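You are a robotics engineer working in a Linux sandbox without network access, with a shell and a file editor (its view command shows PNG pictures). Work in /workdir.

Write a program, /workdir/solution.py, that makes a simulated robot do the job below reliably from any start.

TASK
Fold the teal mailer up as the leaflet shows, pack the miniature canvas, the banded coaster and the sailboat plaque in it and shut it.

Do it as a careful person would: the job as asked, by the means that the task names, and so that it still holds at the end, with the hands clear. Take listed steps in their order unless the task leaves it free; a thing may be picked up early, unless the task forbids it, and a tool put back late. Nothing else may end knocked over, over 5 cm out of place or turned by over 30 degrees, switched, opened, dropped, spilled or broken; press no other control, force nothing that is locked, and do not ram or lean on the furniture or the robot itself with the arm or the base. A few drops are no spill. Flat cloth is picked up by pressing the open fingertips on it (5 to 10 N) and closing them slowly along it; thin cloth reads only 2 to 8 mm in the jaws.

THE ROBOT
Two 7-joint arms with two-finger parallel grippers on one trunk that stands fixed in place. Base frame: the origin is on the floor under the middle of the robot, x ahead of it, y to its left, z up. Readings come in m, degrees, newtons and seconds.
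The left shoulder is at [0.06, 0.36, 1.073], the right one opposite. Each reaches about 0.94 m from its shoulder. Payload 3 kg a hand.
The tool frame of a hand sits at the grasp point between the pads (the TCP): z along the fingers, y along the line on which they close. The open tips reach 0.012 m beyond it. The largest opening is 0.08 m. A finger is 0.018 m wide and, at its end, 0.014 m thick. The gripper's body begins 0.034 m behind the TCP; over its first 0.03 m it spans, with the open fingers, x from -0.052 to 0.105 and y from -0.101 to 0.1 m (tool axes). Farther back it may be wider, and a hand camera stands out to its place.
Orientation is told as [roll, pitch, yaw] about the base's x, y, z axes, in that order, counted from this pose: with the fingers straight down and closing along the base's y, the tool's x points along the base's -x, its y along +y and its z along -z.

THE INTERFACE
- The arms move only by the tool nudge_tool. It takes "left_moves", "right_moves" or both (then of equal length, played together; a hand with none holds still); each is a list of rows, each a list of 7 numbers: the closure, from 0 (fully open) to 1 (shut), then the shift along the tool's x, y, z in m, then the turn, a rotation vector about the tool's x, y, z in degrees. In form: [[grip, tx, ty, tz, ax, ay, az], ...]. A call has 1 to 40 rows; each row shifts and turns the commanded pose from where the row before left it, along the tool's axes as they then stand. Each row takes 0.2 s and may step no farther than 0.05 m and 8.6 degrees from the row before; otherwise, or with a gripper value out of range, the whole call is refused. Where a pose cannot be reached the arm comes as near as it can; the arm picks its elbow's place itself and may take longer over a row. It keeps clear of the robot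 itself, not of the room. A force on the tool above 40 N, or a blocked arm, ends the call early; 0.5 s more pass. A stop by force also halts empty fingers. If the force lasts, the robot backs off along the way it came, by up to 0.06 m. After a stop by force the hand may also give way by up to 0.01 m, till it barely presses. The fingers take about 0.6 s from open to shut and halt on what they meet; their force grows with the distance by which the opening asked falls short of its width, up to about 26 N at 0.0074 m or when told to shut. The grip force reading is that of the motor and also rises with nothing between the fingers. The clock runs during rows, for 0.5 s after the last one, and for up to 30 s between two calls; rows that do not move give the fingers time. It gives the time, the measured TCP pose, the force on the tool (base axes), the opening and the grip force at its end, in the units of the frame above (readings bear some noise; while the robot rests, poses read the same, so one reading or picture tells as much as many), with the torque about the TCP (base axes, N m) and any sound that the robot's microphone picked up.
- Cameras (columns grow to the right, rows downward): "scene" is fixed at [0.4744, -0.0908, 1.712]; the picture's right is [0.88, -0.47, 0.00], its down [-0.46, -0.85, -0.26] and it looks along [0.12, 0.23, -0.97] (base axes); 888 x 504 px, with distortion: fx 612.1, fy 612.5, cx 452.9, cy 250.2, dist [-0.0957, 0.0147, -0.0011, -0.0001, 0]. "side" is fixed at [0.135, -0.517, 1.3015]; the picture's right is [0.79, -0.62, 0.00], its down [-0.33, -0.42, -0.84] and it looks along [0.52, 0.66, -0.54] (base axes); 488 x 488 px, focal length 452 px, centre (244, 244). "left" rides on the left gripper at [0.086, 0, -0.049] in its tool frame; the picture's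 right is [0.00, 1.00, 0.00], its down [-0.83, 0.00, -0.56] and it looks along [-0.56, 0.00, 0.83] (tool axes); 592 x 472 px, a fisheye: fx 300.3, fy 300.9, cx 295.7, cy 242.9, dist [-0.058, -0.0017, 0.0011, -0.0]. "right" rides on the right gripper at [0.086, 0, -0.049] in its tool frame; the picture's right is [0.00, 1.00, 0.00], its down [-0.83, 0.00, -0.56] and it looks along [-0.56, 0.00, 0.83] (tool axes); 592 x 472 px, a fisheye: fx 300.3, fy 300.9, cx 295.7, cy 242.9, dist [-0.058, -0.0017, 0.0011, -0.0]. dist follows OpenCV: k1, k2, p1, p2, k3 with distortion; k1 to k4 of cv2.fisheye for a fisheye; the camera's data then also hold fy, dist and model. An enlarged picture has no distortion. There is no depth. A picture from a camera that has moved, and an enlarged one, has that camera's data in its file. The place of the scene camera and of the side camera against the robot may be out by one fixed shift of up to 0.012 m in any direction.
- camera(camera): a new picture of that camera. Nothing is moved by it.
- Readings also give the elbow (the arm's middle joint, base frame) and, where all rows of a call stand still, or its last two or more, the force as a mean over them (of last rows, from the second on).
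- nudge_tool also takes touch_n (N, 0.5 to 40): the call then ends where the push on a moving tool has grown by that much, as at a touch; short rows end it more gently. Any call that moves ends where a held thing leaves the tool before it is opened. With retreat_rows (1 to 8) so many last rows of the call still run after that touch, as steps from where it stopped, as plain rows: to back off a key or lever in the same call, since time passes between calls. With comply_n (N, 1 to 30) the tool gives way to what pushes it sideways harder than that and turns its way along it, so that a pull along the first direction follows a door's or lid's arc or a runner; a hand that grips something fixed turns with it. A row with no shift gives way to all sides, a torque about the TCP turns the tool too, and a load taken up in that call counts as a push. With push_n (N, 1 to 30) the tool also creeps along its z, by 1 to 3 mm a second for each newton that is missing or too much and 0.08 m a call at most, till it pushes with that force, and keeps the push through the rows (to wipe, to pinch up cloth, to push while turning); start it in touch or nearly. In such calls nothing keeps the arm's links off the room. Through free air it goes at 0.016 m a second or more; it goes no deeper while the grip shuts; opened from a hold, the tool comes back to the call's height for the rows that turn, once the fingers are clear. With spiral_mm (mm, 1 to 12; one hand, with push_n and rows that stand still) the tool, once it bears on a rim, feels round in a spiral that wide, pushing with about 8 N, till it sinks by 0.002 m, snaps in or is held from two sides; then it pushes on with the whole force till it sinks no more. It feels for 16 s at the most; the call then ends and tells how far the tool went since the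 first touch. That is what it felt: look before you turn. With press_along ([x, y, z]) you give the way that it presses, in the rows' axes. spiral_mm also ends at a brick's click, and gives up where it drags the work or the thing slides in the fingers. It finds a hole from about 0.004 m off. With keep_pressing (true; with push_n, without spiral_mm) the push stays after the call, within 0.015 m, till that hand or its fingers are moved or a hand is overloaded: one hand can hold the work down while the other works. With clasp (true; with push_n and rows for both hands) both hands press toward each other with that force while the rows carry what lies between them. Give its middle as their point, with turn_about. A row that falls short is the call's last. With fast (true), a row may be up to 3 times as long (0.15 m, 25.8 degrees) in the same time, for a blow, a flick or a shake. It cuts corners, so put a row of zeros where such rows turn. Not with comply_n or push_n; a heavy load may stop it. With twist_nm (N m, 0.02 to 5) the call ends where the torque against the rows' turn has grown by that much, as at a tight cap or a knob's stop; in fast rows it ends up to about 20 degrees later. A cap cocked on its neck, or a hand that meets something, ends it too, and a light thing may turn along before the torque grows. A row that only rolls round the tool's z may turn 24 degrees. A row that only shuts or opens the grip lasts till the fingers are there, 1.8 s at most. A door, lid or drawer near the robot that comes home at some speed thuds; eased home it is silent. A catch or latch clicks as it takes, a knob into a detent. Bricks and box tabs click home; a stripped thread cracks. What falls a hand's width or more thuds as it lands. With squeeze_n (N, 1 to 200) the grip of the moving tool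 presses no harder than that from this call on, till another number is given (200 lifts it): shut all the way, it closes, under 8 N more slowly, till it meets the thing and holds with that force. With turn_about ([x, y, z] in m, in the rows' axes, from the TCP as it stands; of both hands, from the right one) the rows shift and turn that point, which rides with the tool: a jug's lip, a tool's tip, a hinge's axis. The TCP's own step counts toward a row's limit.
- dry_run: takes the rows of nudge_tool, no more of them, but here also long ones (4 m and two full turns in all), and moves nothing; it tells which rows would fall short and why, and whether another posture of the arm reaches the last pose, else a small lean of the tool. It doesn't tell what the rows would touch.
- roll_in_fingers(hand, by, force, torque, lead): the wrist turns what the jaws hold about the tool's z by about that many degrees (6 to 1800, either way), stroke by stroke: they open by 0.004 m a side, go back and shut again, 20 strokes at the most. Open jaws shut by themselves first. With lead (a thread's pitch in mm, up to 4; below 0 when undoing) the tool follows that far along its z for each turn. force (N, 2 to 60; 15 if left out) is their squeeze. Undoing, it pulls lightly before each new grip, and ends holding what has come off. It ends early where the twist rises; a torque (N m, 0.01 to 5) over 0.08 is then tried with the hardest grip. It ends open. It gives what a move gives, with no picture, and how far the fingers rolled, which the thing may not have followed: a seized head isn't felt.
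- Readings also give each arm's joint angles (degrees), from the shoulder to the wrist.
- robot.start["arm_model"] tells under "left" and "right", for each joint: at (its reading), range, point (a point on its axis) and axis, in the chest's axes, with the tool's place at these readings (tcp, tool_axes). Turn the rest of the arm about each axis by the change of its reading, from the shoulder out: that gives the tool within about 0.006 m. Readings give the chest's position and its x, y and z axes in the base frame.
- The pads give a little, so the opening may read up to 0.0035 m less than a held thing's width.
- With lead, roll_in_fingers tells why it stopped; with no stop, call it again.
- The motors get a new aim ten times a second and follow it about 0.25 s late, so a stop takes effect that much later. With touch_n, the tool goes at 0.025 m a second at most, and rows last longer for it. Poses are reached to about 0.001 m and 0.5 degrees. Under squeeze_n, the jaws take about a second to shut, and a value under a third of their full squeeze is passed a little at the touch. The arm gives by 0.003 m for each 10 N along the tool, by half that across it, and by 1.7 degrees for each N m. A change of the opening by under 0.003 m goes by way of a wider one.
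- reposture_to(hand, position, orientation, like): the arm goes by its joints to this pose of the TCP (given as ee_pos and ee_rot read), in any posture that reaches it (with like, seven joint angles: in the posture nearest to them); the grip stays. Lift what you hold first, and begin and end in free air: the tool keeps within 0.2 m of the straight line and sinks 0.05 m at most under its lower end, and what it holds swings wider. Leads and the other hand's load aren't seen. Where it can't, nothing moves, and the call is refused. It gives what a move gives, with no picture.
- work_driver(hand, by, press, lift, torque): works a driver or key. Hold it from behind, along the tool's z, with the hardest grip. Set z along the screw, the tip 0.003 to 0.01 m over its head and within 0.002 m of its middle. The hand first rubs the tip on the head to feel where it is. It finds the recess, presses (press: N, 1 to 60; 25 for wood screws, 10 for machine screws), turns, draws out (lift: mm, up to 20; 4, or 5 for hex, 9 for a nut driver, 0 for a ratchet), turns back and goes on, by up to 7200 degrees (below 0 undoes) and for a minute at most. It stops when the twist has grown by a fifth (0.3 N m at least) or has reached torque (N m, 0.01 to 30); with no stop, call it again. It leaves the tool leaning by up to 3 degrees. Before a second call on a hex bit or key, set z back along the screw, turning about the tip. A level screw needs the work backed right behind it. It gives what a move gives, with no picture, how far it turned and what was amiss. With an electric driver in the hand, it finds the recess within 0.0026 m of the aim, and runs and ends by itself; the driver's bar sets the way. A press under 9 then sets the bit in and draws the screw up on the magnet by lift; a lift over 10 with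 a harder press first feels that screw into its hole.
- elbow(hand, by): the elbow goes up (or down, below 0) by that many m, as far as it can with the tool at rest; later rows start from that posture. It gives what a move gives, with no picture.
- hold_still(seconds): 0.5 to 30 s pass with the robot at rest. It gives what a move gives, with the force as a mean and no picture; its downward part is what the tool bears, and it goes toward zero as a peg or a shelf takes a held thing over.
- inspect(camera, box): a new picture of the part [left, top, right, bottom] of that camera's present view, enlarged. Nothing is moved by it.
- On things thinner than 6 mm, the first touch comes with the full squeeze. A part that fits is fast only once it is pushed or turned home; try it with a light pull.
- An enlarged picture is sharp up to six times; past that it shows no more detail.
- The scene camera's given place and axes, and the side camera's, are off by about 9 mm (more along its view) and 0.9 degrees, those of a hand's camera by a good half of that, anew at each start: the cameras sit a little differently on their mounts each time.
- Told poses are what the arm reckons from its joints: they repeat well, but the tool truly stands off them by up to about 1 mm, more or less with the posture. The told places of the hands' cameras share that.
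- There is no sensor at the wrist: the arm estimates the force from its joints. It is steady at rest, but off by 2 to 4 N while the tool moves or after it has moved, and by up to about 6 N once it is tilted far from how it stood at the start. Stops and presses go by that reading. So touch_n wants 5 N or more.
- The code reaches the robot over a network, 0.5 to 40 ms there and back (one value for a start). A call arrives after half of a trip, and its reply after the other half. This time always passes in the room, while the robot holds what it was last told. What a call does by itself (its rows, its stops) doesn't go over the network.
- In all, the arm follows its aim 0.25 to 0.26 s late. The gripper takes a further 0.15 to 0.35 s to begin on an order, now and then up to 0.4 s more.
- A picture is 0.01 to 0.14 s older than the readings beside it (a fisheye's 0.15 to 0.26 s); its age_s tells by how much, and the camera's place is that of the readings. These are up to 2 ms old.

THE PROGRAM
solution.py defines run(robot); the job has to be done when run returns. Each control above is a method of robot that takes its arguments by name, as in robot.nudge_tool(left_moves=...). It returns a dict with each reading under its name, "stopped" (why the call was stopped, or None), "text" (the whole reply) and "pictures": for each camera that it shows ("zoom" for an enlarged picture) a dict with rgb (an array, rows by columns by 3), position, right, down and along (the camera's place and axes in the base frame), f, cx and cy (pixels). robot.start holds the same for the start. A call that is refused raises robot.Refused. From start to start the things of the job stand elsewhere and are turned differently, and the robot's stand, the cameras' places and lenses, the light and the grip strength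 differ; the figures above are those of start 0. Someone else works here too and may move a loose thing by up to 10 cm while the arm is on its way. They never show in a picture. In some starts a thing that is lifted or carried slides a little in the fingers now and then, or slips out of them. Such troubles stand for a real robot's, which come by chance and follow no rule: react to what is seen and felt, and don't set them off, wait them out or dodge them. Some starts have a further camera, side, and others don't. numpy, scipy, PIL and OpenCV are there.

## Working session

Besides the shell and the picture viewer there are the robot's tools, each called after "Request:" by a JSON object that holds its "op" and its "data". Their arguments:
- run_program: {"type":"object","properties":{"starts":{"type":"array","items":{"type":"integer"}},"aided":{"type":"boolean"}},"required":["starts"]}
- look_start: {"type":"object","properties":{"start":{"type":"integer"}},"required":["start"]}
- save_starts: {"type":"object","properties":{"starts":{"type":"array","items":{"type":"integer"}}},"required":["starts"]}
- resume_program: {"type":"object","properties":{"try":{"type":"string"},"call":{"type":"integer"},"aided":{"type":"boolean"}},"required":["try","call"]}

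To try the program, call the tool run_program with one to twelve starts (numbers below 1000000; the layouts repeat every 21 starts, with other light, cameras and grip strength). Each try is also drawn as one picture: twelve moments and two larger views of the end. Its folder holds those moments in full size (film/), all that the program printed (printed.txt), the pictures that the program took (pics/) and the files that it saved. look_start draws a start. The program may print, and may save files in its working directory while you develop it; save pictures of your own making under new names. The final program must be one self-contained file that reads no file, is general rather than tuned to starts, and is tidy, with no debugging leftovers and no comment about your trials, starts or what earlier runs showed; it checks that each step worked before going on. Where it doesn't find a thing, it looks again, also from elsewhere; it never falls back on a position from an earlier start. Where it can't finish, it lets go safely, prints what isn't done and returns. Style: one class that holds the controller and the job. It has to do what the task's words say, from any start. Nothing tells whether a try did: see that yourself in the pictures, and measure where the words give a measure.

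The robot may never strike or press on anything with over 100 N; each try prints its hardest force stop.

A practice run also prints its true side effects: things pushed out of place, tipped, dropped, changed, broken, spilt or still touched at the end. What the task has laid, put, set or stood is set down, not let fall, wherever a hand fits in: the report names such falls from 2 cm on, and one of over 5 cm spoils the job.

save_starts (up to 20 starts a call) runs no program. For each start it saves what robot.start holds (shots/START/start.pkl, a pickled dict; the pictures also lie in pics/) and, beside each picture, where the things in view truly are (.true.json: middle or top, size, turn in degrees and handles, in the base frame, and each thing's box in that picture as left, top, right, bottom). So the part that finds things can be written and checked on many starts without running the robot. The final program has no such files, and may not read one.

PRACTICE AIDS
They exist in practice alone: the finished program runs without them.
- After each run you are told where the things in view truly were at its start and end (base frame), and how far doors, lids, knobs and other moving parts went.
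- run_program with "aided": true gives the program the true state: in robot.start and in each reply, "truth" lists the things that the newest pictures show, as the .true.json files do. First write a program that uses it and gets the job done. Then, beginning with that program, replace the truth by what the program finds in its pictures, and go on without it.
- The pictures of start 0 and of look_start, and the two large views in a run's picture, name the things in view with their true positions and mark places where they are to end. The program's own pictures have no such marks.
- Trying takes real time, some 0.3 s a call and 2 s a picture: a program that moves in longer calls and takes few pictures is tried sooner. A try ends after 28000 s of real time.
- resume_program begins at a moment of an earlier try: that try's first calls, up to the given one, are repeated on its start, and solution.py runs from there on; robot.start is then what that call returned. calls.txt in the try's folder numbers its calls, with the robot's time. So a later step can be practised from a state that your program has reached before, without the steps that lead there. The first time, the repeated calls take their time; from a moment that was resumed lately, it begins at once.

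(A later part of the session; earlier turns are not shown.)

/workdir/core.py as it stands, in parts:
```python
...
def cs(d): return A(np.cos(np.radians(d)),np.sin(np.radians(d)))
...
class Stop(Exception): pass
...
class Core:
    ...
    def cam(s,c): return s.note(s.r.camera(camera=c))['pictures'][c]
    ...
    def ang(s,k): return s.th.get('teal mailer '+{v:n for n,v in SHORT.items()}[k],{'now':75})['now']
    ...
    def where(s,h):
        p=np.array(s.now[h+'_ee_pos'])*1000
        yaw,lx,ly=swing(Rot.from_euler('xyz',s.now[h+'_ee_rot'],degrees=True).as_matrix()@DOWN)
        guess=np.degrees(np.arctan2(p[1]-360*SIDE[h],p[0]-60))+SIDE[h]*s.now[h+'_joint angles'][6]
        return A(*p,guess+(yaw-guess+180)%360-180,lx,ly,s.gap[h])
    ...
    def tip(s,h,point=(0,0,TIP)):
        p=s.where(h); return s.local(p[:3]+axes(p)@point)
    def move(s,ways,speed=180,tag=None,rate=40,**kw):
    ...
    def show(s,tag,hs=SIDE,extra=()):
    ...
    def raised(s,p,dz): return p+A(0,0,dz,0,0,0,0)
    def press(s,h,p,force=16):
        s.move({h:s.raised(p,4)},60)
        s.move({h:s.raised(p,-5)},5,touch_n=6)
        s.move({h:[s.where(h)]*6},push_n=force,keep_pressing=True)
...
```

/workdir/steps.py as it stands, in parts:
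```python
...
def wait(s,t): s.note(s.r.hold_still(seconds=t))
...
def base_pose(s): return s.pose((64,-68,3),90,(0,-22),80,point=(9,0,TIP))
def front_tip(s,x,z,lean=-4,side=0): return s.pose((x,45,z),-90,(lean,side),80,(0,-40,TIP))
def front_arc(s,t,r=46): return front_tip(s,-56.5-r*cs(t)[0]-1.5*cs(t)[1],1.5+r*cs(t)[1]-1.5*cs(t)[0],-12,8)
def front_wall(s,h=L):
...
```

```bash
cd /workdir; cat solution.py; cat core.py
```

```text
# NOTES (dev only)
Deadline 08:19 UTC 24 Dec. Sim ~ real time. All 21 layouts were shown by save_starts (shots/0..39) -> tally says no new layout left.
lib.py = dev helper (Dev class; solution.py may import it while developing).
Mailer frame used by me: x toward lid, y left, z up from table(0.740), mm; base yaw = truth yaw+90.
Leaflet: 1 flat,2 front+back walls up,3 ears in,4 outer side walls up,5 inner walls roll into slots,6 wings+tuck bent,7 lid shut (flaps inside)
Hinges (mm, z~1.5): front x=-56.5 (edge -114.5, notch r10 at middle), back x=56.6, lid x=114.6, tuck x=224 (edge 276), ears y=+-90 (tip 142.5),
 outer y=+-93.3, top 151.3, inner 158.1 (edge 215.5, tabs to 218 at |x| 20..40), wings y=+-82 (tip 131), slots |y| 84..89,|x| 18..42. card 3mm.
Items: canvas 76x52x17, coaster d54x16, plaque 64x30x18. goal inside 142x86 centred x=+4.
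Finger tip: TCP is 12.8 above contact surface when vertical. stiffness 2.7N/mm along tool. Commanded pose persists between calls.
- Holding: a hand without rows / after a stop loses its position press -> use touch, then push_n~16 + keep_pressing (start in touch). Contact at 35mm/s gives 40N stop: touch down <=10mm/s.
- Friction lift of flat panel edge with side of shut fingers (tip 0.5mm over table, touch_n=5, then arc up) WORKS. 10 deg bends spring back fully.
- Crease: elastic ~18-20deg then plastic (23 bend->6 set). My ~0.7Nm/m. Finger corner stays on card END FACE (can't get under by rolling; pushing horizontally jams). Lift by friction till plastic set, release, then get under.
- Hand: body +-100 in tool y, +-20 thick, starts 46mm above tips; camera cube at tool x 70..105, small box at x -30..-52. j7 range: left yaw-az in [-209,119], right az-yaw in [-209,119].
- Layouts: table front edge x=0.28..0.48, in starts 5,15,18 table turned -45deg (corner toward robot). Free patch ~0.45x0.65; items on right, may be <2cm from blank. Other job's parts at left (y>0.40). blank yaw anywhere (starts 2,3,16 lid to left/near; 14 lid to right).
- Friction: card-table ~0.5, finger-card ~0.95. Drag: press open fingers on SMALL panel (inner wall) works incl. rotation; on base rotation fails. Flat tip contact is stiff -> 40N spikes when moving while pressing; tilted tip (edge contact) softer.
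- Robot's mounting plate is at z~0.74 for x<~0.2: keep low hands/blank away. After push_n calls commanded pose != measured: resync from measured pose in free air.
## PLAN (context 2)
Canonical: lid away from robot (frame yaw +-25), reposition by two-hand drag. Keep leaflet order.
1 front wall: holder on base, friction lift ~35, release, lift again, push to 112.
2 back wall: L pinches front wall and tips blank, R hooks under tuck side edge (lean out 50), L presses base, R to 78; L presses on side chain, R on to 108.
3 ears: holder on opposite side chain; fingertip push (back ears: forward-leaning rake). 4 side chain: holder pinches front wall (y=-+45), rolls blank, other hand hooks end edge.
5 inner wall: open hand tool y across wall, inner finger pushes over, squeeze. 6 push lid back, pack (tool y along y). 7 wings by pinch, tuck, shut.
import sys; sys.path.insert(0,'/workdir')
from steps import *
@guarded
def run(s):
    s.cam('scene'); s.truth_frame()
    front_wall(s); s.cam('scene'); s.truth_frame()
    if s.ang('F')>60: back_wall(s)
"""dev motion layer. A pose is [x,y,z (mm, base frame), yaw, lean x, lean y (deg), gap (mm)]"""
import numpy as np, cv2
from scipy.spatial.transform import Rotation as Rot
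from lib import SHORT, project
np.set_printoptions(precision=1,suppress=True,linewidth=170)
DOWN=np.diag([-1.,1.,-1.]); TIP=12.4; TABLE=740.
SIDE={'left':1,'right':-1}; HAND={1:'left',-1:'right'}
def A(*a): return np.array(a,float)
def turn(v): return Rot.from_rotvec(v,degrees=True).as_matrix()
def spin(d): return turn([0,0,d])
def axes(p): return turn([-p[5],p[4],0])@spin(p[3])@DOWN
def cs(d): return A(np.cos(np.radians(d)),np.sin(np.radians(d)))
def swing(R):
    up=-R[:,2]; n=np.hypot(*up[:2]); lean=up[:2]/max(n,1e-9)*np.degrees(np.arctan2(n,up[2]))
    F=turn([-lean[1],lean[0],0]).T@R@DOWN
    return np.degrees(np.arctan2(F[1,0],F[0,0])),*lean
class Stop(Exception): pass
def guarded(f):
    def run(robot):
        s=Core(robot)
        try: f(s)
        except Stop: print('STOPPED'); s.cam('side')
    return run
class Core:
    strict=True
    def __init__(s,robot):
        s.r=robot; s.told={}; s.th={}; s.note(robot.start); s.gap={}
        for h in SIDE:
            o=s.now[h+'_opening']*1000; s.gap[h]=80. if o>78 else 0. if o<8 else o
        s.c=A(500,100,TABLE); s.yaw=0.
    def note(s,r):
        if 'left_ee_pos' in r: s.now=r
        s.fresh=set()
        for t in r.get('truth',[]): s.th[t['name']]=t; s.fresh.add(t['name'])
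        return r
    def cam(s,c): return s.note(s.r.camera(camera=c))['pictures'][c]
    def truth_frame(s):
        m=s.th['teal mailer']; s.c=A(m['centre'][0]*1000,m['centre'][1]*1000,TABLE); s.yaw=(m['yaw']+270)%360-180
    def ang(s,k): return s.th.get('teal mailer '+{v:n for n,v in SHORT.items()}[k],{'now':75})['now']
    def world(s,p): return s.c+spin(s.yaw)@np.asarray(p,float)
    def local(s,p): return spin(s.yaw).T@(np.asarray(p,float)-s.c)
    def where(s,h):
        p=np.array(s.now[h+'_ee_pos'])*1000
        yaw,lx,ly=swing(Rot.from_euler('xyz',s.now[h+'_ee_rot'],degrees=True).as_matrix()@DOWN)
        guess=np.degrees(np.arctan2(p[1]-360*SIDE[h],p[0]-60))+SIDE[h]*s.now[h+'_joint angles'][6]
        return A(*p,guess+(yaw-guess+180)%360-180,lx,ly,s.gap[h])
    def pose(s,at,yaw,lean=(0,0),gap=0,point=(0,0,TIP)):
        p=A(0,0,0,yaw+s.yaw,*(spin(s.yaw)[:2,:2]@lean),gap); p[:3]=s.world(at)-axes(p)@point; return p
    def tip(s,h,point=(0,0,TIP)):
        p=s.where(h); return s.local(p[:3]+axes(p)@point)
    def move(s,ways,speed=180,tag=None,rate=40,**kw):
        ways={h:[s.where(h)]+(list(w) if np.ndim(w)==2 else [w]) for h,w in ways.items()}
        rows={h:[] for h in ways}
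        for i in range(1,max(map(len,ways.values()))):
            seg={h:(w[min(i-1,len(w)-1)],w[min(i,len(w)-1)]) for h,w in ways.items()}
            n=int(max(max(np.linalg.norm((b-a)[:3])/speed*5,np.linalg.norm((b-a)[3:6])/rate*5) for a,b in seg.values())+0.999) or 1
            for h,(a,b) in seg.items():
                for k in range(n):
                    p,q=a+(b-a)*k/n,a+(b-a)*(k+1)/n; R=axes(p)
                    rows[h].append([float(v) for v in (np.clip(1-b[6]/80,0,1),*(R.T@(q-p)[:3]/1000),*Rot.from_matrix(R.T@axes(q)).as_rotvec(degrees=True))])
        for h,w in ways.items(): s.gap[h]=w[-1][6]
        for i in range(0,len(rows[h]),40):
            r=s.note(s.r.nudge_tool(**{h+'_moves':v[i:i+40] for h,v in rows.items()},**kw))
            if r['stopped']: break
        extra=[l for l in r['text'].split('\n') if not any(l.startswith(k) for k in ('t:','left_','right_','chest','left joints','right joints','stops so far'))]
        extra=[e for e in extra if not (tag is None and ('touch_n' in kw and '40 N' not in e or 'push_n' in kw and not r['stopped']))]
        if tag is not None or extra: s.show(tag,ways,extra)
        if s.strict and ('out of reach' in r['text'] or 'limit at 40' in r['text']): raise Stop()
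        return r
    def show(s,tag,hs=SIDE,extra=()):
        o=f"[{s.now['t']:.0f}] {tag}"
        for h in hs:
            o+=f" |{h[0].upper()} {s.tip(h).round().astype(int)} F{(spin(s.yaw).T@s.now[h+'_wrist_force']).round().astype(int)} op{s.now[h+'_opening']*1000:.1f}"
            if isinstance(hs,dict) and np.ndim(hs[h]):
                e=(s.where(h)-hs[h][-1])[:6]
                if np.abs(e).max()>2: o+=f" err{e}"
        o+=' |'
        for k,v in SHORT.items():
            n='teal mailer '+k
            if n in s.fresh and abs(s.th[n]['now']-s.told.get(v,0))>1.5: s.told[v]=s.th[n]['now']; o+=f" {v}={s.th[n]['now']:.0f}"
        if 'teal mailer' in s.fresh:
            m=s.th['teal mailer']; o+=f" M{s.local(np.array(m['centre'])*1000).round().astype(int).tolist()} {(m['yaw']+270-s.yaw)%360-180:.0f}/{m.get('tilt')}"
        print(' '.join(o.split()),*[e[:150] for e in extra])
    def raised(s,p,dz): return p+A(0,0,dz,0,0,0,0)
    def press(s,h,p,force=16):
        s.move({h:s.raised(p,4)},60)
        s.move({h:s.raised(p,-5)},5,touch_n=6)
        s.move({h:[s.where(h)]*6},push_n=force,keep_pressing=True)
    def lift(s,h,dz=60,tag=None):
        p=s.where(h); s.move({h:[s.raised(p,8),s.raised(p,dz)]},tag=tag)
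```

```bash
cd /workdir; cat steps.py; cat geo.py; cat arm.py; cat view.py
```

```text
from core import *
L,R='left','right'
def drag(s,spots,c1,yaw1,force=10):
    c0,y0=s.c.copy(),s.yaw
    def pose(h,t,z):
        p=A(0,0,0,0,-10,15*SIDE[h],0); p[:3]=c0+(c1-c0)*t+spin(y0+(yaw1-y0)*t)@A(*spots[h],z)-axes(p)@A(9,14*SIDE[h],TIP); return p
    s.move({h:pose(h,0,50) for h in spots}); s.move({h:pose(h,0,6) for h in spots},80)
    s.move({h:pose(h,0,2.5) for h in spots},6)
    n=int(abs(yaw1-y0)/4)+2
    s.move({h:[pose(h,0,2.5)]*5+[pose(h,t,2.5) for t in np.linspace(0,1,n)[1:]] for h in spots},50,push_n=force,tag='drag')
    s.move({h:[s.raised(s.where(h),d) for d in (8,70)] for h in spots},tag='up')
def front(s):
    hp=s.pose((52,-28,3),90,(0,-20),80,point=(9,0,TIP))
    B=lambda x,z,lean=-30:s.pose((x,35,z),0,(lean,0),0,(-9,0,TIP))
    s.move({R:s.raised(hp,50),L:B(-135,60)})
    s.press(R,hp,16)
    s.move({L:[B(-130,0),B(-120,-18),B(-103,-18)]},80,tag='under')
    s.move({L:[B(-103,0),B(-98,18),B(-85,34),B(-58,42,-20)]},50,tag='90')
    s.move({L:B(-100,42,-10)},tag='off')
    P=lambda a,gap=0,r=40:s.pose((-56.5-r*cs(a)[0],32,1.5+r*cs(a)[1]),-90,(a-90,0),gap)
    s.lift(R,80); s.move({R:s.pose((60,-200,120),90,(0,-20),80),L:B(-100,90,0)})
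    s.move({L:[P(75,60,80),P(75,60)]})
    s.move({L:P(75)},tag='pinch'); print(s.now['left_gripper_force'])
    s.move({L:[P(90),P(100),P(112)]},30,tag='112',rate=20)
    s.move({L:[P(100),P(92)]},30,tag='92',rate=20)
    s.move({L:P(92,60)},tag='open'); s.cam('side')
    s.note(s.r.hold_still(seconds=10)); s.show('10s')

def wait(s,t): s.note(s.r.hold_still(seconds=t))
def hold_chain(s,k,force=20):
    h=HAND[k]; hp=s.pose((0,178*k,3),-90*k,(0,15*k),80,point=(9,0,TIP))
    s.move({h:s.raised(hp,70)}); s.press(h,hp,force)
def front_crease(s,h=L,y=20):
    C=lambda t,r=46:s.pose((-56.5-r*cs(t)[0]-1.5*cs(t)[1],y,1.5+r*cs(t)[1]-1.5*cs(t)[0]),0,(-15,5*SIDE[h]),0,(-9,0,TIP))
    s.move({h:[s.raised(C(10,65),70),C(10,65),C(15)]},120)
    s.move({h:[C(t) for t in range(30,131,10)]+[C(140)]},80); wait(s,5); s.show('F held',[h])
    s.move({h:[C(120),C(100),C(80),C(60),C(60,100)]},120,tag='F set')
def ear_pose(s,k,e,theta,a,r,rho,yaw,lean,gap=0,back=0,out=0):
    u=A(e*cs(theta)[0],0,cs(theta)[1]); n=A(-e*cs(theta)[1],0,cs(theta)[0]); y=A(0,k,0)
    d=cs(a)[0]*y+cs(a)[1]*n; m=cs(a)[1]*y-cs(a)[0]*n
    w=np.abs(axes(A(0,0,0,yaw,*lean)).T@m)
    return s.pose(A(56.5*e,90*k,1.5)+rho*u+r*d+m*(1.5+back+w@[9,7 if gap else 14,4]),yaw,lean,gap,(0,k*(gap/2+7) if gap else 0,TIP-4+out))
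def front_ear_way(s,k,theta=80):
    E=lambda a,r,**kw:ear_pose(s,k,-1,theta,a,r,32,0,(0,12*k),**kw)
    return [E(0,38,back=12,out=60),E(0,38,back=12)],[E(a,38-a*.04) for a in (0,25,50,75,100,118)]
def back_ear_way(s,k,theta=72):
    E=lambda a,yaw,lx,ly,**kw:ear_pose(s,k,1,theta,a,42-a*.06,37,yaw*k,(lx,ly*k),60,**kw)
    return [E(0,-72,-7,30,back=9,out=60),E(0,-72,-7,30,back=9)],[E(*v) for v in ((0,-72,-7,30),(25,-65,-7,32),(50,-50,-10,32),(75,-42,-8,28),(100,-30,-10,22),(118,-24,-12,18))]
def ears(s,k):
    h=HAND[k]
    a,b=back_ear_way(s,k,s.ang('B')); s.move({h:a},tag='behind'); s.move({h:b},60); wait(s,3); s.show('eB held',[h]); s.cam('side')
    p=b[2]; s.move({h:[b[-2],b[-3],p,p-np.r_[axes(p)[:,2]*60,0,0,0,0]]},100,tag='eB set')
    s.cam('scene'); s.truth_frame()
    a,b=front_ear_way(s,k,s.ang('F')); s.move({h:a}); s.move({h:b},60); wait(s,3); s.show('eF held',[h])
    s.move({h:[b[-2],b[-3],b[-4],s.raised(b[-4],60)]},100,tag='eF set')
def rolled(s,p,k,roll):
    """pose p carried along as side k of the tray is rolled up"""
    Q=spin(s.yaw)@turn([roll*k,0,0])@spin(-s.yaw); o=s.world((0,-93*k,0)); y,lx,ly=swing(Q@axes(p))
    return A(*(o+Q@(p[:3]-o)),p[3]+(y-p[3]+180)%360-180,lx,ly,p[6])
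def grip_front(s,k,lean=0,gap=0,r=45):
    return s.pose((-56.5+r*cs(lean)[1],64*k,1.5+r*cs(lean)[0]),-90*k,(lean,17*k),gap,(0,0,0))
def side_poses(s,k):
    pad=lambda y,z,lean=44,gap=80:s.pose((0,y*k,z),0,(0,lean*k),gap,(0,k*gap/2,TIP))
    lead=lambda y,z,lean=30,gap=50:s.pose((0,y*k,z),0,(0,lean*k),gap,(0,-k*(gap/2+14),TIP))
    arc=lambda a,lean,r=106:pad(93.3+r*cs(a)[0]+2*cs(a)[1],1.5+r*cs(a)[1]-2*cs(a)[0],lean)
    return dict(near=[(pad(235,40),7),(pad(228,-22),7),(pad(203,-22),7)],
      up=[(pad(203,0),7),(arc(15,44),4),(arc(30,42),0),(arc(50,38,102),0),(arc(70,30,98),0),(arc(92,25,95),0)],
      back=[(arc(70,25,110),0),(arc(50,25,135),0),(lead(170,135),0),(lead(205,110),0),(lead(200,68),0)],
      fold=[(lead(160,80),0),(lead(125,92),0),(lead(95,96),0),(lead(68,88),0),(lead(48,70,30,42),0)],
      over=[(pad(96,43,15,40),0),(pad(96,42,5,38),0)],
      fork=[(pad(96,34,0,32),0),(pad(96,26,0,24),0),(pad(96,24,0,17),0)],shut=[(s.pose((0,90*k,24),0,(0,0),0),0)])
def side(s,k):
    h,o=HAND[k],HAND[-k]; W=side_poses(s,k); f=s.ang('F')-90; G=grip_front(s,-k,f)
    s.move({o:[grip_front(s,-k,f,50,110),grip_front(s,-k,f,50)],h:[s.raised(rolled(s,W['near'][0][0],k,7),20)]*2}); s.move({o:grip_front(s,-k,f)},tag='pinch')
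    s.move({o:[G,rolled(s,G,k,7)]},60,tag='rolled')
    for n,w in W.items():
        for p,roll in w:
            p=rolled(s,p,k,roll); g=rolled(s,G,k,roll)
            s.move({h:[p,p],o:[g,g]},80); s.show(n,[h])
            if n in ('over','fork'): s.cam(h)
        s.cam(h)
    s.move({h:s.where(h)+A(0,0,0,0,0,0,30)},tag='open'); s.lift(h,70,'up'); s.cam(h); s.show('end')
def base_pose(s): return s.pose((64,-68,3),90,(0,-22),80,point=(9,0,TIP))
def front_tip(s,x,z,lean=-4,side=0): return s.pose((x,45,z),-90,(lean,side),80,(0,-40,TIP))
def front_arc(s,t,r=46): return front_tip(s,-56.5-r*cs(t)[0]-1.5*cs(t)[1],1.5+r*cs(t)[1]-1.5*cs(t)[0],-12,8)
def front_wall(s,h=L):
    B=lambda *a:front_tip(s,*a); C=lambda *a:front_arc(s,*a)
    s.move({h:B(-92,40),R:s.raised(base_pose(s),50)}); s.press(R,base_pose(s),22)
    s.move({h:B(-92,8)},60); s.move({h:B(-92,-1)},5,touch_n=6); z=s.local(s.where(h)[:3]+axes(s.where(h))@A(0,-40,TIP))[2]-3; print('z',z)
    s.move({h:[B(-92,z+9),B(-120,z+9),B(-120,z+0.3)]},60)
    p=s.where(h); arc=lambda t:p+B(-58*cs(t)[0],58*cs(t)[1])-B(-58,0)
    s.move({h:[p]*10+[arc(t) for t in (2,5,10,15,20,26,32,38,44,50)]},40,push_n=9,press_along=[0,1,0],tag='arc')
    s.move({h:[C(60,52),C(72,48)]+[C(t) for t in range(85,141,15)]+[C(146)]},60); wait(s,5); s.cam(h); s.show('F held',[h])
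    s.move({h:[C(120),C(100),C(80),C(60)]},120); s.cam(h); s.show('F set',[h])
def back_wall(s):
    def P(th,lean,gap=0,r=42,y=55,k=113.1): return s.pose((56.6-k*cs(th)[0]+r*cs(lean)[1],y,1.5+k*cs(th)[1]+r*cs(lean)[0]),-90,(lean,0),gap,(0,0,0))
    s.move({L:P(0,-12,60)}); s.move({L:P(0,-12)},tag='pinch'); s.move({L:P(0,0)})
    s.lift(R,90); s.c[0]=min(s.c[0],440); s.move({L:P(0,0)},60,tag='pull')
    hp=s.pose((248,-45,3),150,(5,-10),0,point=(-9,0,TIP)); s.move({R:[s.pose((150,-160,110),120,(5,-15)),s.raised(hp,60)]}); s.press(R,hp,16)
    lean=lambda th:max(0,(th-70)*.3)
    s.move({L:[P(t,lean(t),k=114) for t in range(10,141,10)]},80); wait(s,5); s.show('B held')
    s.move({L:[P(t,lean(t),k=114) for t in range(130,89,-10)]},100)
    s.lift(R,60); s.move({R:s.pose((150,-260,120),110,(5,-15))})
    s.move({L:[P(t,-t*(90-t)/90,k=115) for t in range(80,-1,-10)]},80); s.cam('left'); s.show('down')
"""offline clearance model: card panels (mailer frame, mm) against a hand"""
from lib import *
def _pan():
    P={}
    def add(n,par,hp,ax,poly): P[n]=(par,A(*hp,1.5),A(*ax,0),np.array(poly,float))
    add('base',None,(0,0),(1,0),[(-56.5,-93),(56.6,-93),(56.6,93),(-56.5,93)])
    add('F','base',(-56.5,0),(0,1),[(-114.5,-90),(-56.5,-90),(-56.5,90),(-114.5,90)])
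    add('B','base',(56.6,0),(0,-1),[(114.6,-90),(56.6,-90),(56.6,90),(114.6,90)])
    add('lid','B',(114.6,0),(0,-1),[(114.6,-82),(224,-82),(224,82),(114.6,82)])
    add('tuck','lid',(224,0),(0,-1),[(224,-78),(254,-78),(270,-72),(276,-56),(276,56),(270,72),(254,78),(224,78)])
    for S,s in (('L',1),('R',-1)):
        m=lambda p:[(x,y*s) for x,y in p]
        add(S+'o','base',(0,93.3*s),(s,0),m([(-58.5,93.3),(58.5,93.3),(58.5,151.3),(-58.5,151.3)]))
        add(S+'t',S+'o',(0,151.3*s),(s,0),m([(-56,151.3),(56,151.3),(56,158.1),(-56,158.1)]))
        add(S+'i',S+'t',(0,158.1*s),(s,0),m([(-54,158.1),(54,158.1),(51,217),(-51,217)]))
        for E,e in (('F',-1),('B',1)):
            add('e'+S+E,E,(0,90*s),(s,0),m([(60*e,90),(113*e,90),(111*e,117),(98*e,142.5),(60*e,142.5)]))
        add('w'+S,'lid',(0,82*s),(s,0),m([(117,82),(121,98),(137,115),(165,131),(200,131),(218,82)]))
    return P
PAN=_pan()
def _pts(poly):
    e=np.vstack([np.linspace(a,b,int(np.linalg.norm(b-a)/3)+2) for a,b in zip(poly,np.roll(poly,-1,0))])
    lo,hi=poly.min(0),poly.max(0); g=np.stack(np.meshgrid(np.arange(lo[0],hi[0],6),np.arange(lo[1],hi[1],6)),-1).reshape(-1,2)
    p=np.vstack([e,g[[cv2.pointPolygonTest(poly.astype(np.float32),tuple(map(float,x)),False)>0 for x in g]]]); return np.c_[p,np.full(len(p),1.5)]
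PTS={n:_pts(v[3]) for n,v in PAN.items()}
def fk(q):
    T={}
    for n,(par,hp,ax,_) in PAN.items():
        R,t=T[par] if par else (np.eye(3),np.zeros(3)); r=Rv(ax,q.get(n,0))
        T[n]=(R@r,R@(hp-r@hp)+t)
    return T
def card(q): return {n:PTS[n]@R.T+t for n,(R,t) in fk(q).items()}
def boxes(w):
    b={'body':(-20,20,-101,101,-100,-34),'small':(-52,-28,-19,19,-85,-46),'cam':(69,106,-15,15,-73,-34),'stalk':(20,70,-6,6,-92,-58),'bulge':(-31,31,-90,90,-140,-90)}
    for s,n in ((1,'+'),(-1,'-')):
        b['tip'+n]=(-9,9,*sorted((s*w/2,s*(w/2+14))),-6,12.4)
        b['neck'+n]=(-9.5,9.5,*sorted((s*(w/2+7),s*(w/2+20))),-20,-6)
        b['root'+n]=(-10.5,10.5,*sorted((s*(w/2+4),s*(w/2+26))),-34,-20)
    return {k:np.array(v,float).reshape(3,2) for k,v in b.items()}
def sdf(P,p,R,w):
    L=(P-p)@R; out={}
    for k,b in boxes(w).items():
        d=np.maximum(b[:,0]-L,L-b[:,1]); out[k]=np.linalg.norm(np.maximum(d,0),axis=1)+np.minimum(d.max(1),0)
    d=np.c_[np.hypot(L[:,0],L[:,1])-50,np.maximum(L[:,2]+103,-290-L[:,2])]; out['wrist']=np.linalg.norm(np.maximum(d,0),axis=1)+np.minimum(d.max(1),0)
    return out
def hand_pts(p,R,w):
    o={}
    for k,b in boxes(w).items():
        o[k]=np.stack(np.meshgrid(*[np.linspace(*a,max(2,int((a[1]-a[0])/12))) for a in b]),-1).reshape(-1,3)@R.T+p
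    a,z=np.meshgrid(np.linspace(0,6.28,20),np.linspace(-290,-103,12)); o['wrist']=np.c_[50*np.cos(a).ravel(),50*np.sin(a).ravel(),z.ravel()]@R.T+p
    return o
def clear(q,p,R,w,skip=(),n=3,other=None):
    C=card(q) if isinstance(q,dict) else q[0]; res=[]
    names=np.concatenate([[k]*len(v) for k,v in C.items()]); P=np.vstack(list(C.values()))
    for k,d in sdf(P,p,R,w).items():
        if not any(k.startswith(s) for s in skip): i=d.argmin(); res.append((round(d[i]-1.5,1),k,str(names[i])))
    for k,v in hand_pts(p,R,w).items():
        if not any(k.startswith(s) for s in skip): res.append((round(v[:,2].min(),1),k,'table'))
    if other:
        for k2,v in hand_pts(*other).items():
            for k,d in sdf(v,p,R,w).items(): res.append((round(d.min(),1),k,'other '+k2))
    return [(float(a),b,c) for a,b,c in sorted(res)[:n]]
def ori(yaw,lx=0,ly=0):
    """hand at yaw, its top leaning lx deg toward +x and ly deg toward +y"""
    m=np.hypot(lx,ly); return (Rv([-ly,lx,0],m) if m else np.eye(3))@rot_of([0,0,yaw])
"""offline arm model: IK along a path, joint margins, arm-arm distance"""
import pickle
from core import *
import geo
_d=pickle.load(open('/workdir/shots/0/start.pkl','rb')); AM=_d['arm_model']; CH=A(0,0,1073)
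def fk(h,q):
    m=AM[h]; R,t=np.eye(3),np.zeros(3); P=[];X=[]
    for i in range(7):
        p=np.array(m['point'][i])*1000+CH; a=np.array(m['axis'][i]); P.append(R@p+t); X.append(R@a)
        r=turn(a*(q[i]-m['at'][i])); R,t=R@r,R@(p-r@p)+t
    return R@(np.array(m['tcp'])*1000+CH)+t,R@np.array(m['tool_axes']).T,np.array(P),np.array(X)
def ik(h,pose,q):
    q=np.array(q,float); Rt=axes(pose); lo,hi=np.array(AM[h]['range']).T
    for it in range(60):
        p,R,P,X=fk(h,q); e=np.r_[(pose[:3]-p)/300,Rot.from_matrix(Rt@R.T).as_rotvec()]
        J=np.vstack([np.cross(X,p-P).T/300,X.T]); Ji=J.T@np.linalg.inv(J@J.T+1e-4*np.eye(6))
        g=np.radians(-q*A(0,0,.1,0,.03,0,0)) if it<10 else np.zeros(7)
        d=Ji@e+g-Ji@J@g; d*=min(1,0.2/max(1e-9,np.abs(d).max())); q=np.clip(q+np.degrees(d),lo,hi)
        if np.linalg.norm(e)<1e-3 and it>=10: break
    return q,np.linalg.norm(e)*300
def solve(h,pose,q=None):
    if q is None:
        q=np.array(AM[h]['at']); p0=A(*fk(h,q)[0],0,0,0,0)
        for t in np.linspace(0,1,7)[1:-1]: q,_=ik(h,p0+(pose-p0)*t,q)
    return ik(h,pose,q)
def spheres(h,q):
    p,R,P,X=fk(h,q); z=R[:,2]; o=[(p-z*d,50) for d in (130,170,210,250)]+[(P[5]+X[5]*d,62) for d in (-50,0,50)]
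    o+=[(P[5]+(P[3]-P[5])*t,68) for t in (.25,.45,.65,.85,1)]
    return o
def gap2(a,b): return min(np.linalg.norm(p-q)-r-t for p,r in spheres('left',a) for q,t in spheres('right',b))
class Sim(Core):
    def __init__(s,c=(470,80),yaw=0): s.c=A(*c,TABLE); s.yaw=yaw; s.q={}; s.p={}
    def loc(s,p): return s.local(p[:3]),spin(-s.yaw)@axes(p),p[6]
    def check(s,tag,h,p,card=None,other=True,skip=('tip',),n=2):
        s.q[h],e=solve(h,p); s.p[h]=p; o='left' if h=='right' else 'right'; lo,hi=np.array(AM[h]['range']).T
        m=np.minimum(s.q[h]-lo,hi-s.q[h]); txt=f"{tag:10s} {h[0]} "+(f"UNREACH {e:.0f} " if e>1 else '')+f"j{m.argmin()+1}:{m.min():.0f} "
        oth=s.loc(s.p[o]) if other and o in s.p else None
        if oth: txt+=f"arms {gap2(s.q['left'],s.q['right']):.0f} "
        print(txt,*[f"{a:.0f}:{b}/{c}" for a,b,c in geo.clear(card or {},*s.loc(p),skip=skip,other=oth,n=n)])
"""view.py RUN item...: f3 = film frame 3, p12 = picture number 12 (p-1 = last); writes v/a.png"""
import sys,glob
from PIL import Image
d=sorted(glob.glob(f'runs/*{sys.argv[1]}*'))[-1] if sys.argv[1]!='-' else sorted(glob.glob('runs/*'))[-1]
F=sorted(glob.glob(d+'/film/*')); P=[p for p in sorted(glob.glob(d+'/pics/*.png')) if '/000_' not in p]
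ims=[Image.open((F if a[0]=='f' else P)[int(a[1:])]).convert('RGB') for a in sys.argv[2:]]
ims=[i.resize((i.width*440//i.height,440)) for i in ims]; rows=[[]]
for i in ims:
    if sum(j.width for j in rows[-1])+i.width>1800: rows.append([])
    rows[-1].append(i)
W=Image.new('RGB',(max(sum(j.width for j in r) for r in rows),440*len(rows)))
for k,r in enumerate(rows):
    x=0
    for i in r: W.paste(i,(x,440*k)); x+=i.width
W.save('v/a.png'); print(d,len(P))
```

```bash
cd /workdir; ls runs/042_start11 runs/043_start11; cat runs/042_start11/printed.txt | head -30; cat runs/043_start11/printed.txt | head; cat runs/043_start11/calls.txt | cut -c1-200 | head -20
```

```text
runs/042_start11:
calls.txt
film
film.png
pics
printed.txt
solution.py

runs/043_start11:
calls.txt
film
film.png
pics
printed.txt
solution.py
[12] side |L [-123 46 0] F[-5 1 0] op0.0 | M[0, 1, 2] 0/0
   4 2.4 [-121.7   45.8    3.1] [-8.  3. -2.]
   12 9.9 [-120.2   45.    11.7] [-8.  2. -2.]
   24 0.0 [-112.7   43.7   25.5] [-0. -0. -2.]
[18] side-lean |L [-123 44 0] F[-7 0 0] op0.0 err[-2.4 -0.8 -0.4 0. -0.1 0. ] | M[0, 0, 1] 0/0
   4 3.3 [-122.1   45.8    4.1] [-8.  1. -1.]
   12 10.5 [-120.5   45.7   11.9] [-9.  2. -1.]
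   24 3.0 [-112.3   43.7   25.4] [-1. -1.  0.]
[29] pad |L [-74 46 3] F[-9 -3 2] op80.1 err[-2.1 0.8 -0.2 -0.1 0.2 0.1] | F=2 M[0, 0, 1] 0/0
   4 5.8 [-73.5  46.1   6.7] [-10.   2.  -1.]
   12 14.2 [-71.   45.8  15.4] [-11.   5.  -0.]
   24 27.2 [-66.4  44.8  27.5] [-9.  5. -1.]
[38] back |L [-133 45 0] F[-25 3 0] op0.0 err[-7.1 0.7 -0.7 0.3 1. -0.2] | F=7 M[0, 0, 1] 0/0
[39] None |L [-134 46 -1] F[-9 2 -3] op0.0 err[-7.9 1.3 -4.9 0.3 1.6 0.3] | M[0, 0, 1] 0/0 stopped in row 1 (left hand): the force on the tool passed its limit at 48 N (the readings are from after the stop); the commanded pose is now the mea
   4 7.4 [-134.1   45.8   -0.7] [-8.  3. -3.]
   12 13.6 [-123.7   44.7   12.3] [-4.  1. -1.]
   24 17.2 [-120.9   44.8   23.7] [-2.  0. -1.]
z 0.8399699170887516
[18] arc |L [-43 46 49] F[-2 -1 -2] op80.1 err[16.3 0.4 0.8 0. 0.1 -0. ] | M[3, 4, 1] -1/0
[26] F held |L [20 45 38] F[-1 -1 0] op80.1 | M[3, 4, 1] -1/0
[28] F set |L [-41 46 48] F[-2 -2 0] op80.1 | M[3, 4, 1] -1/0
1 0.0 s camera
2 3.1 s nudge_tool
3 4.4 s nudge_tool
4 6.8 s nudge_tool
5 8.5 s nudge_tool
6 9.6 s nudge_tool
7 11.6 s nudge_tool
8 13.1 s nudge_tool
9 17.6 s nudge_tool
10 20.9 s nudge_tool
11 26.4 s hold_still
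12 26.4 s camera
13 27.7 s nudge_tool
14 27.7 s camera
15 27.7 s camera
```

```bash
cd /workdir; cat runs/042_start11/solution.py; cat runs/042_start11/calls.txt | wc -l; cat runs/041_start11/calls.txt | head
```

```text
import sys; sys.path.insert(0,'/workdir')
from steps import *
@guarded
def run(s):
    h=L
    for name,yaw,lean,gap,pt,z,over,speed in (('side',0,0,0,(-9,0,TIP),0.2,2.5,80),('side-lean',0,3,0,(-9,0,TIP),0.2,2.5,80),('pad',-90,-4,80,(0,-40,TIP),0.8,2.5,80),('back',-90,0,0,(0,14,TIP),0.2,2.5,80)):
        s.cam('scene'); s.truth_frame()
        B=lambda x,z:s.pose((x,45,z),yaw,(lean,0),gap,pt)
        s.move({h:[B(-122,30),B(-122,8)]}); s.move({h:B(-122,z)},30); s.move({h:B(-114.5+over,z)},15,tag=name)
        arc=lambda t:B(-56.5-(58-over)*cs(t)[0],z+58*cs(t)[1])
        for t in (4,12,24):
            s.move({h:[arc(t)]},speed); s.cam('left'); print('  ',t,s.ang('F'),s.tip(h),np.round(s.now['left_wrist_force']))
        s.move({h:B(-130,30)})
49
1 0.0 s camera
2 3.1 s nudge_tool
3 4.5 s nudge_tool
4 6.6 s nudge_tool
5 8.3 s nudge_tool
6 9.5 s nudge_tool
7 11.6 s nudge_tool
8 13.1 s nudge_tool
9 19.9 s nudge_tool
10 19.9 s camera
```

```bash
cd /workdir; python - <<'E'
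import re
t=open('steps.py').read()
a=t.index('def front_wall'); b=t.index('def back_wall')
t=t[:a]+'''def front_wall(s,h=L,over=2.5,speed=120):
    B=lambda *a:front_tip(s,*a); C=lambda *a:front_arc(s,*a); pt=(0,-40,TIP)
    s.move({h:B(-92,40),R:s.raised(base_pose(s),50)}); s.press(R,base_pose(s),22)
    s.move({h:B(-92,8)},60); s.move({h:B(-92,-1)},5,touch_n=6); z=s.tip(h,pt)[2]-3; print('z',z)
    s.move({h:[B(-92,z+9),B(-120,z+9),B(-120,z+0.3)]},60)
    s.move({h:B(-108,z+0.3)},6,touch_n=5); print('edge',s.tip(h,pt),s.now[h+'_wrist_force'])
    p=s.where(h); arc=lambda t,o=over:p+B(-(58-o)*cs(t)[0],(58-o)*cs(t)[1])-B(-58,0)
    s.move({h:[arc(0),arc(0)]+[arc(t) for t in (8,24,42)]},speed); s.cam(h); s.show('lift',[h])
    s.move({h:[arc(40,-8),arc(10,-12),B(-124,4)]},speed); s.cam(h); s.show('set',[h])
    if s.ang('F')<10: raise Stop()
    s.move({h:[B(-106,4),C(25,50),C(50,48)]+[C(t) for t in range(70,141,15)]+[C(146)]},80); wait(s,5); s.cam(h); s.show('F held',[h])
    s.move({h:[C(120),C(100),C(80),C(60)]},120); s.cam(h); s.show('F set',[h])
'''+t[b:]
open('steps.py','w').write(t)
E
```

```text
(no output)
```

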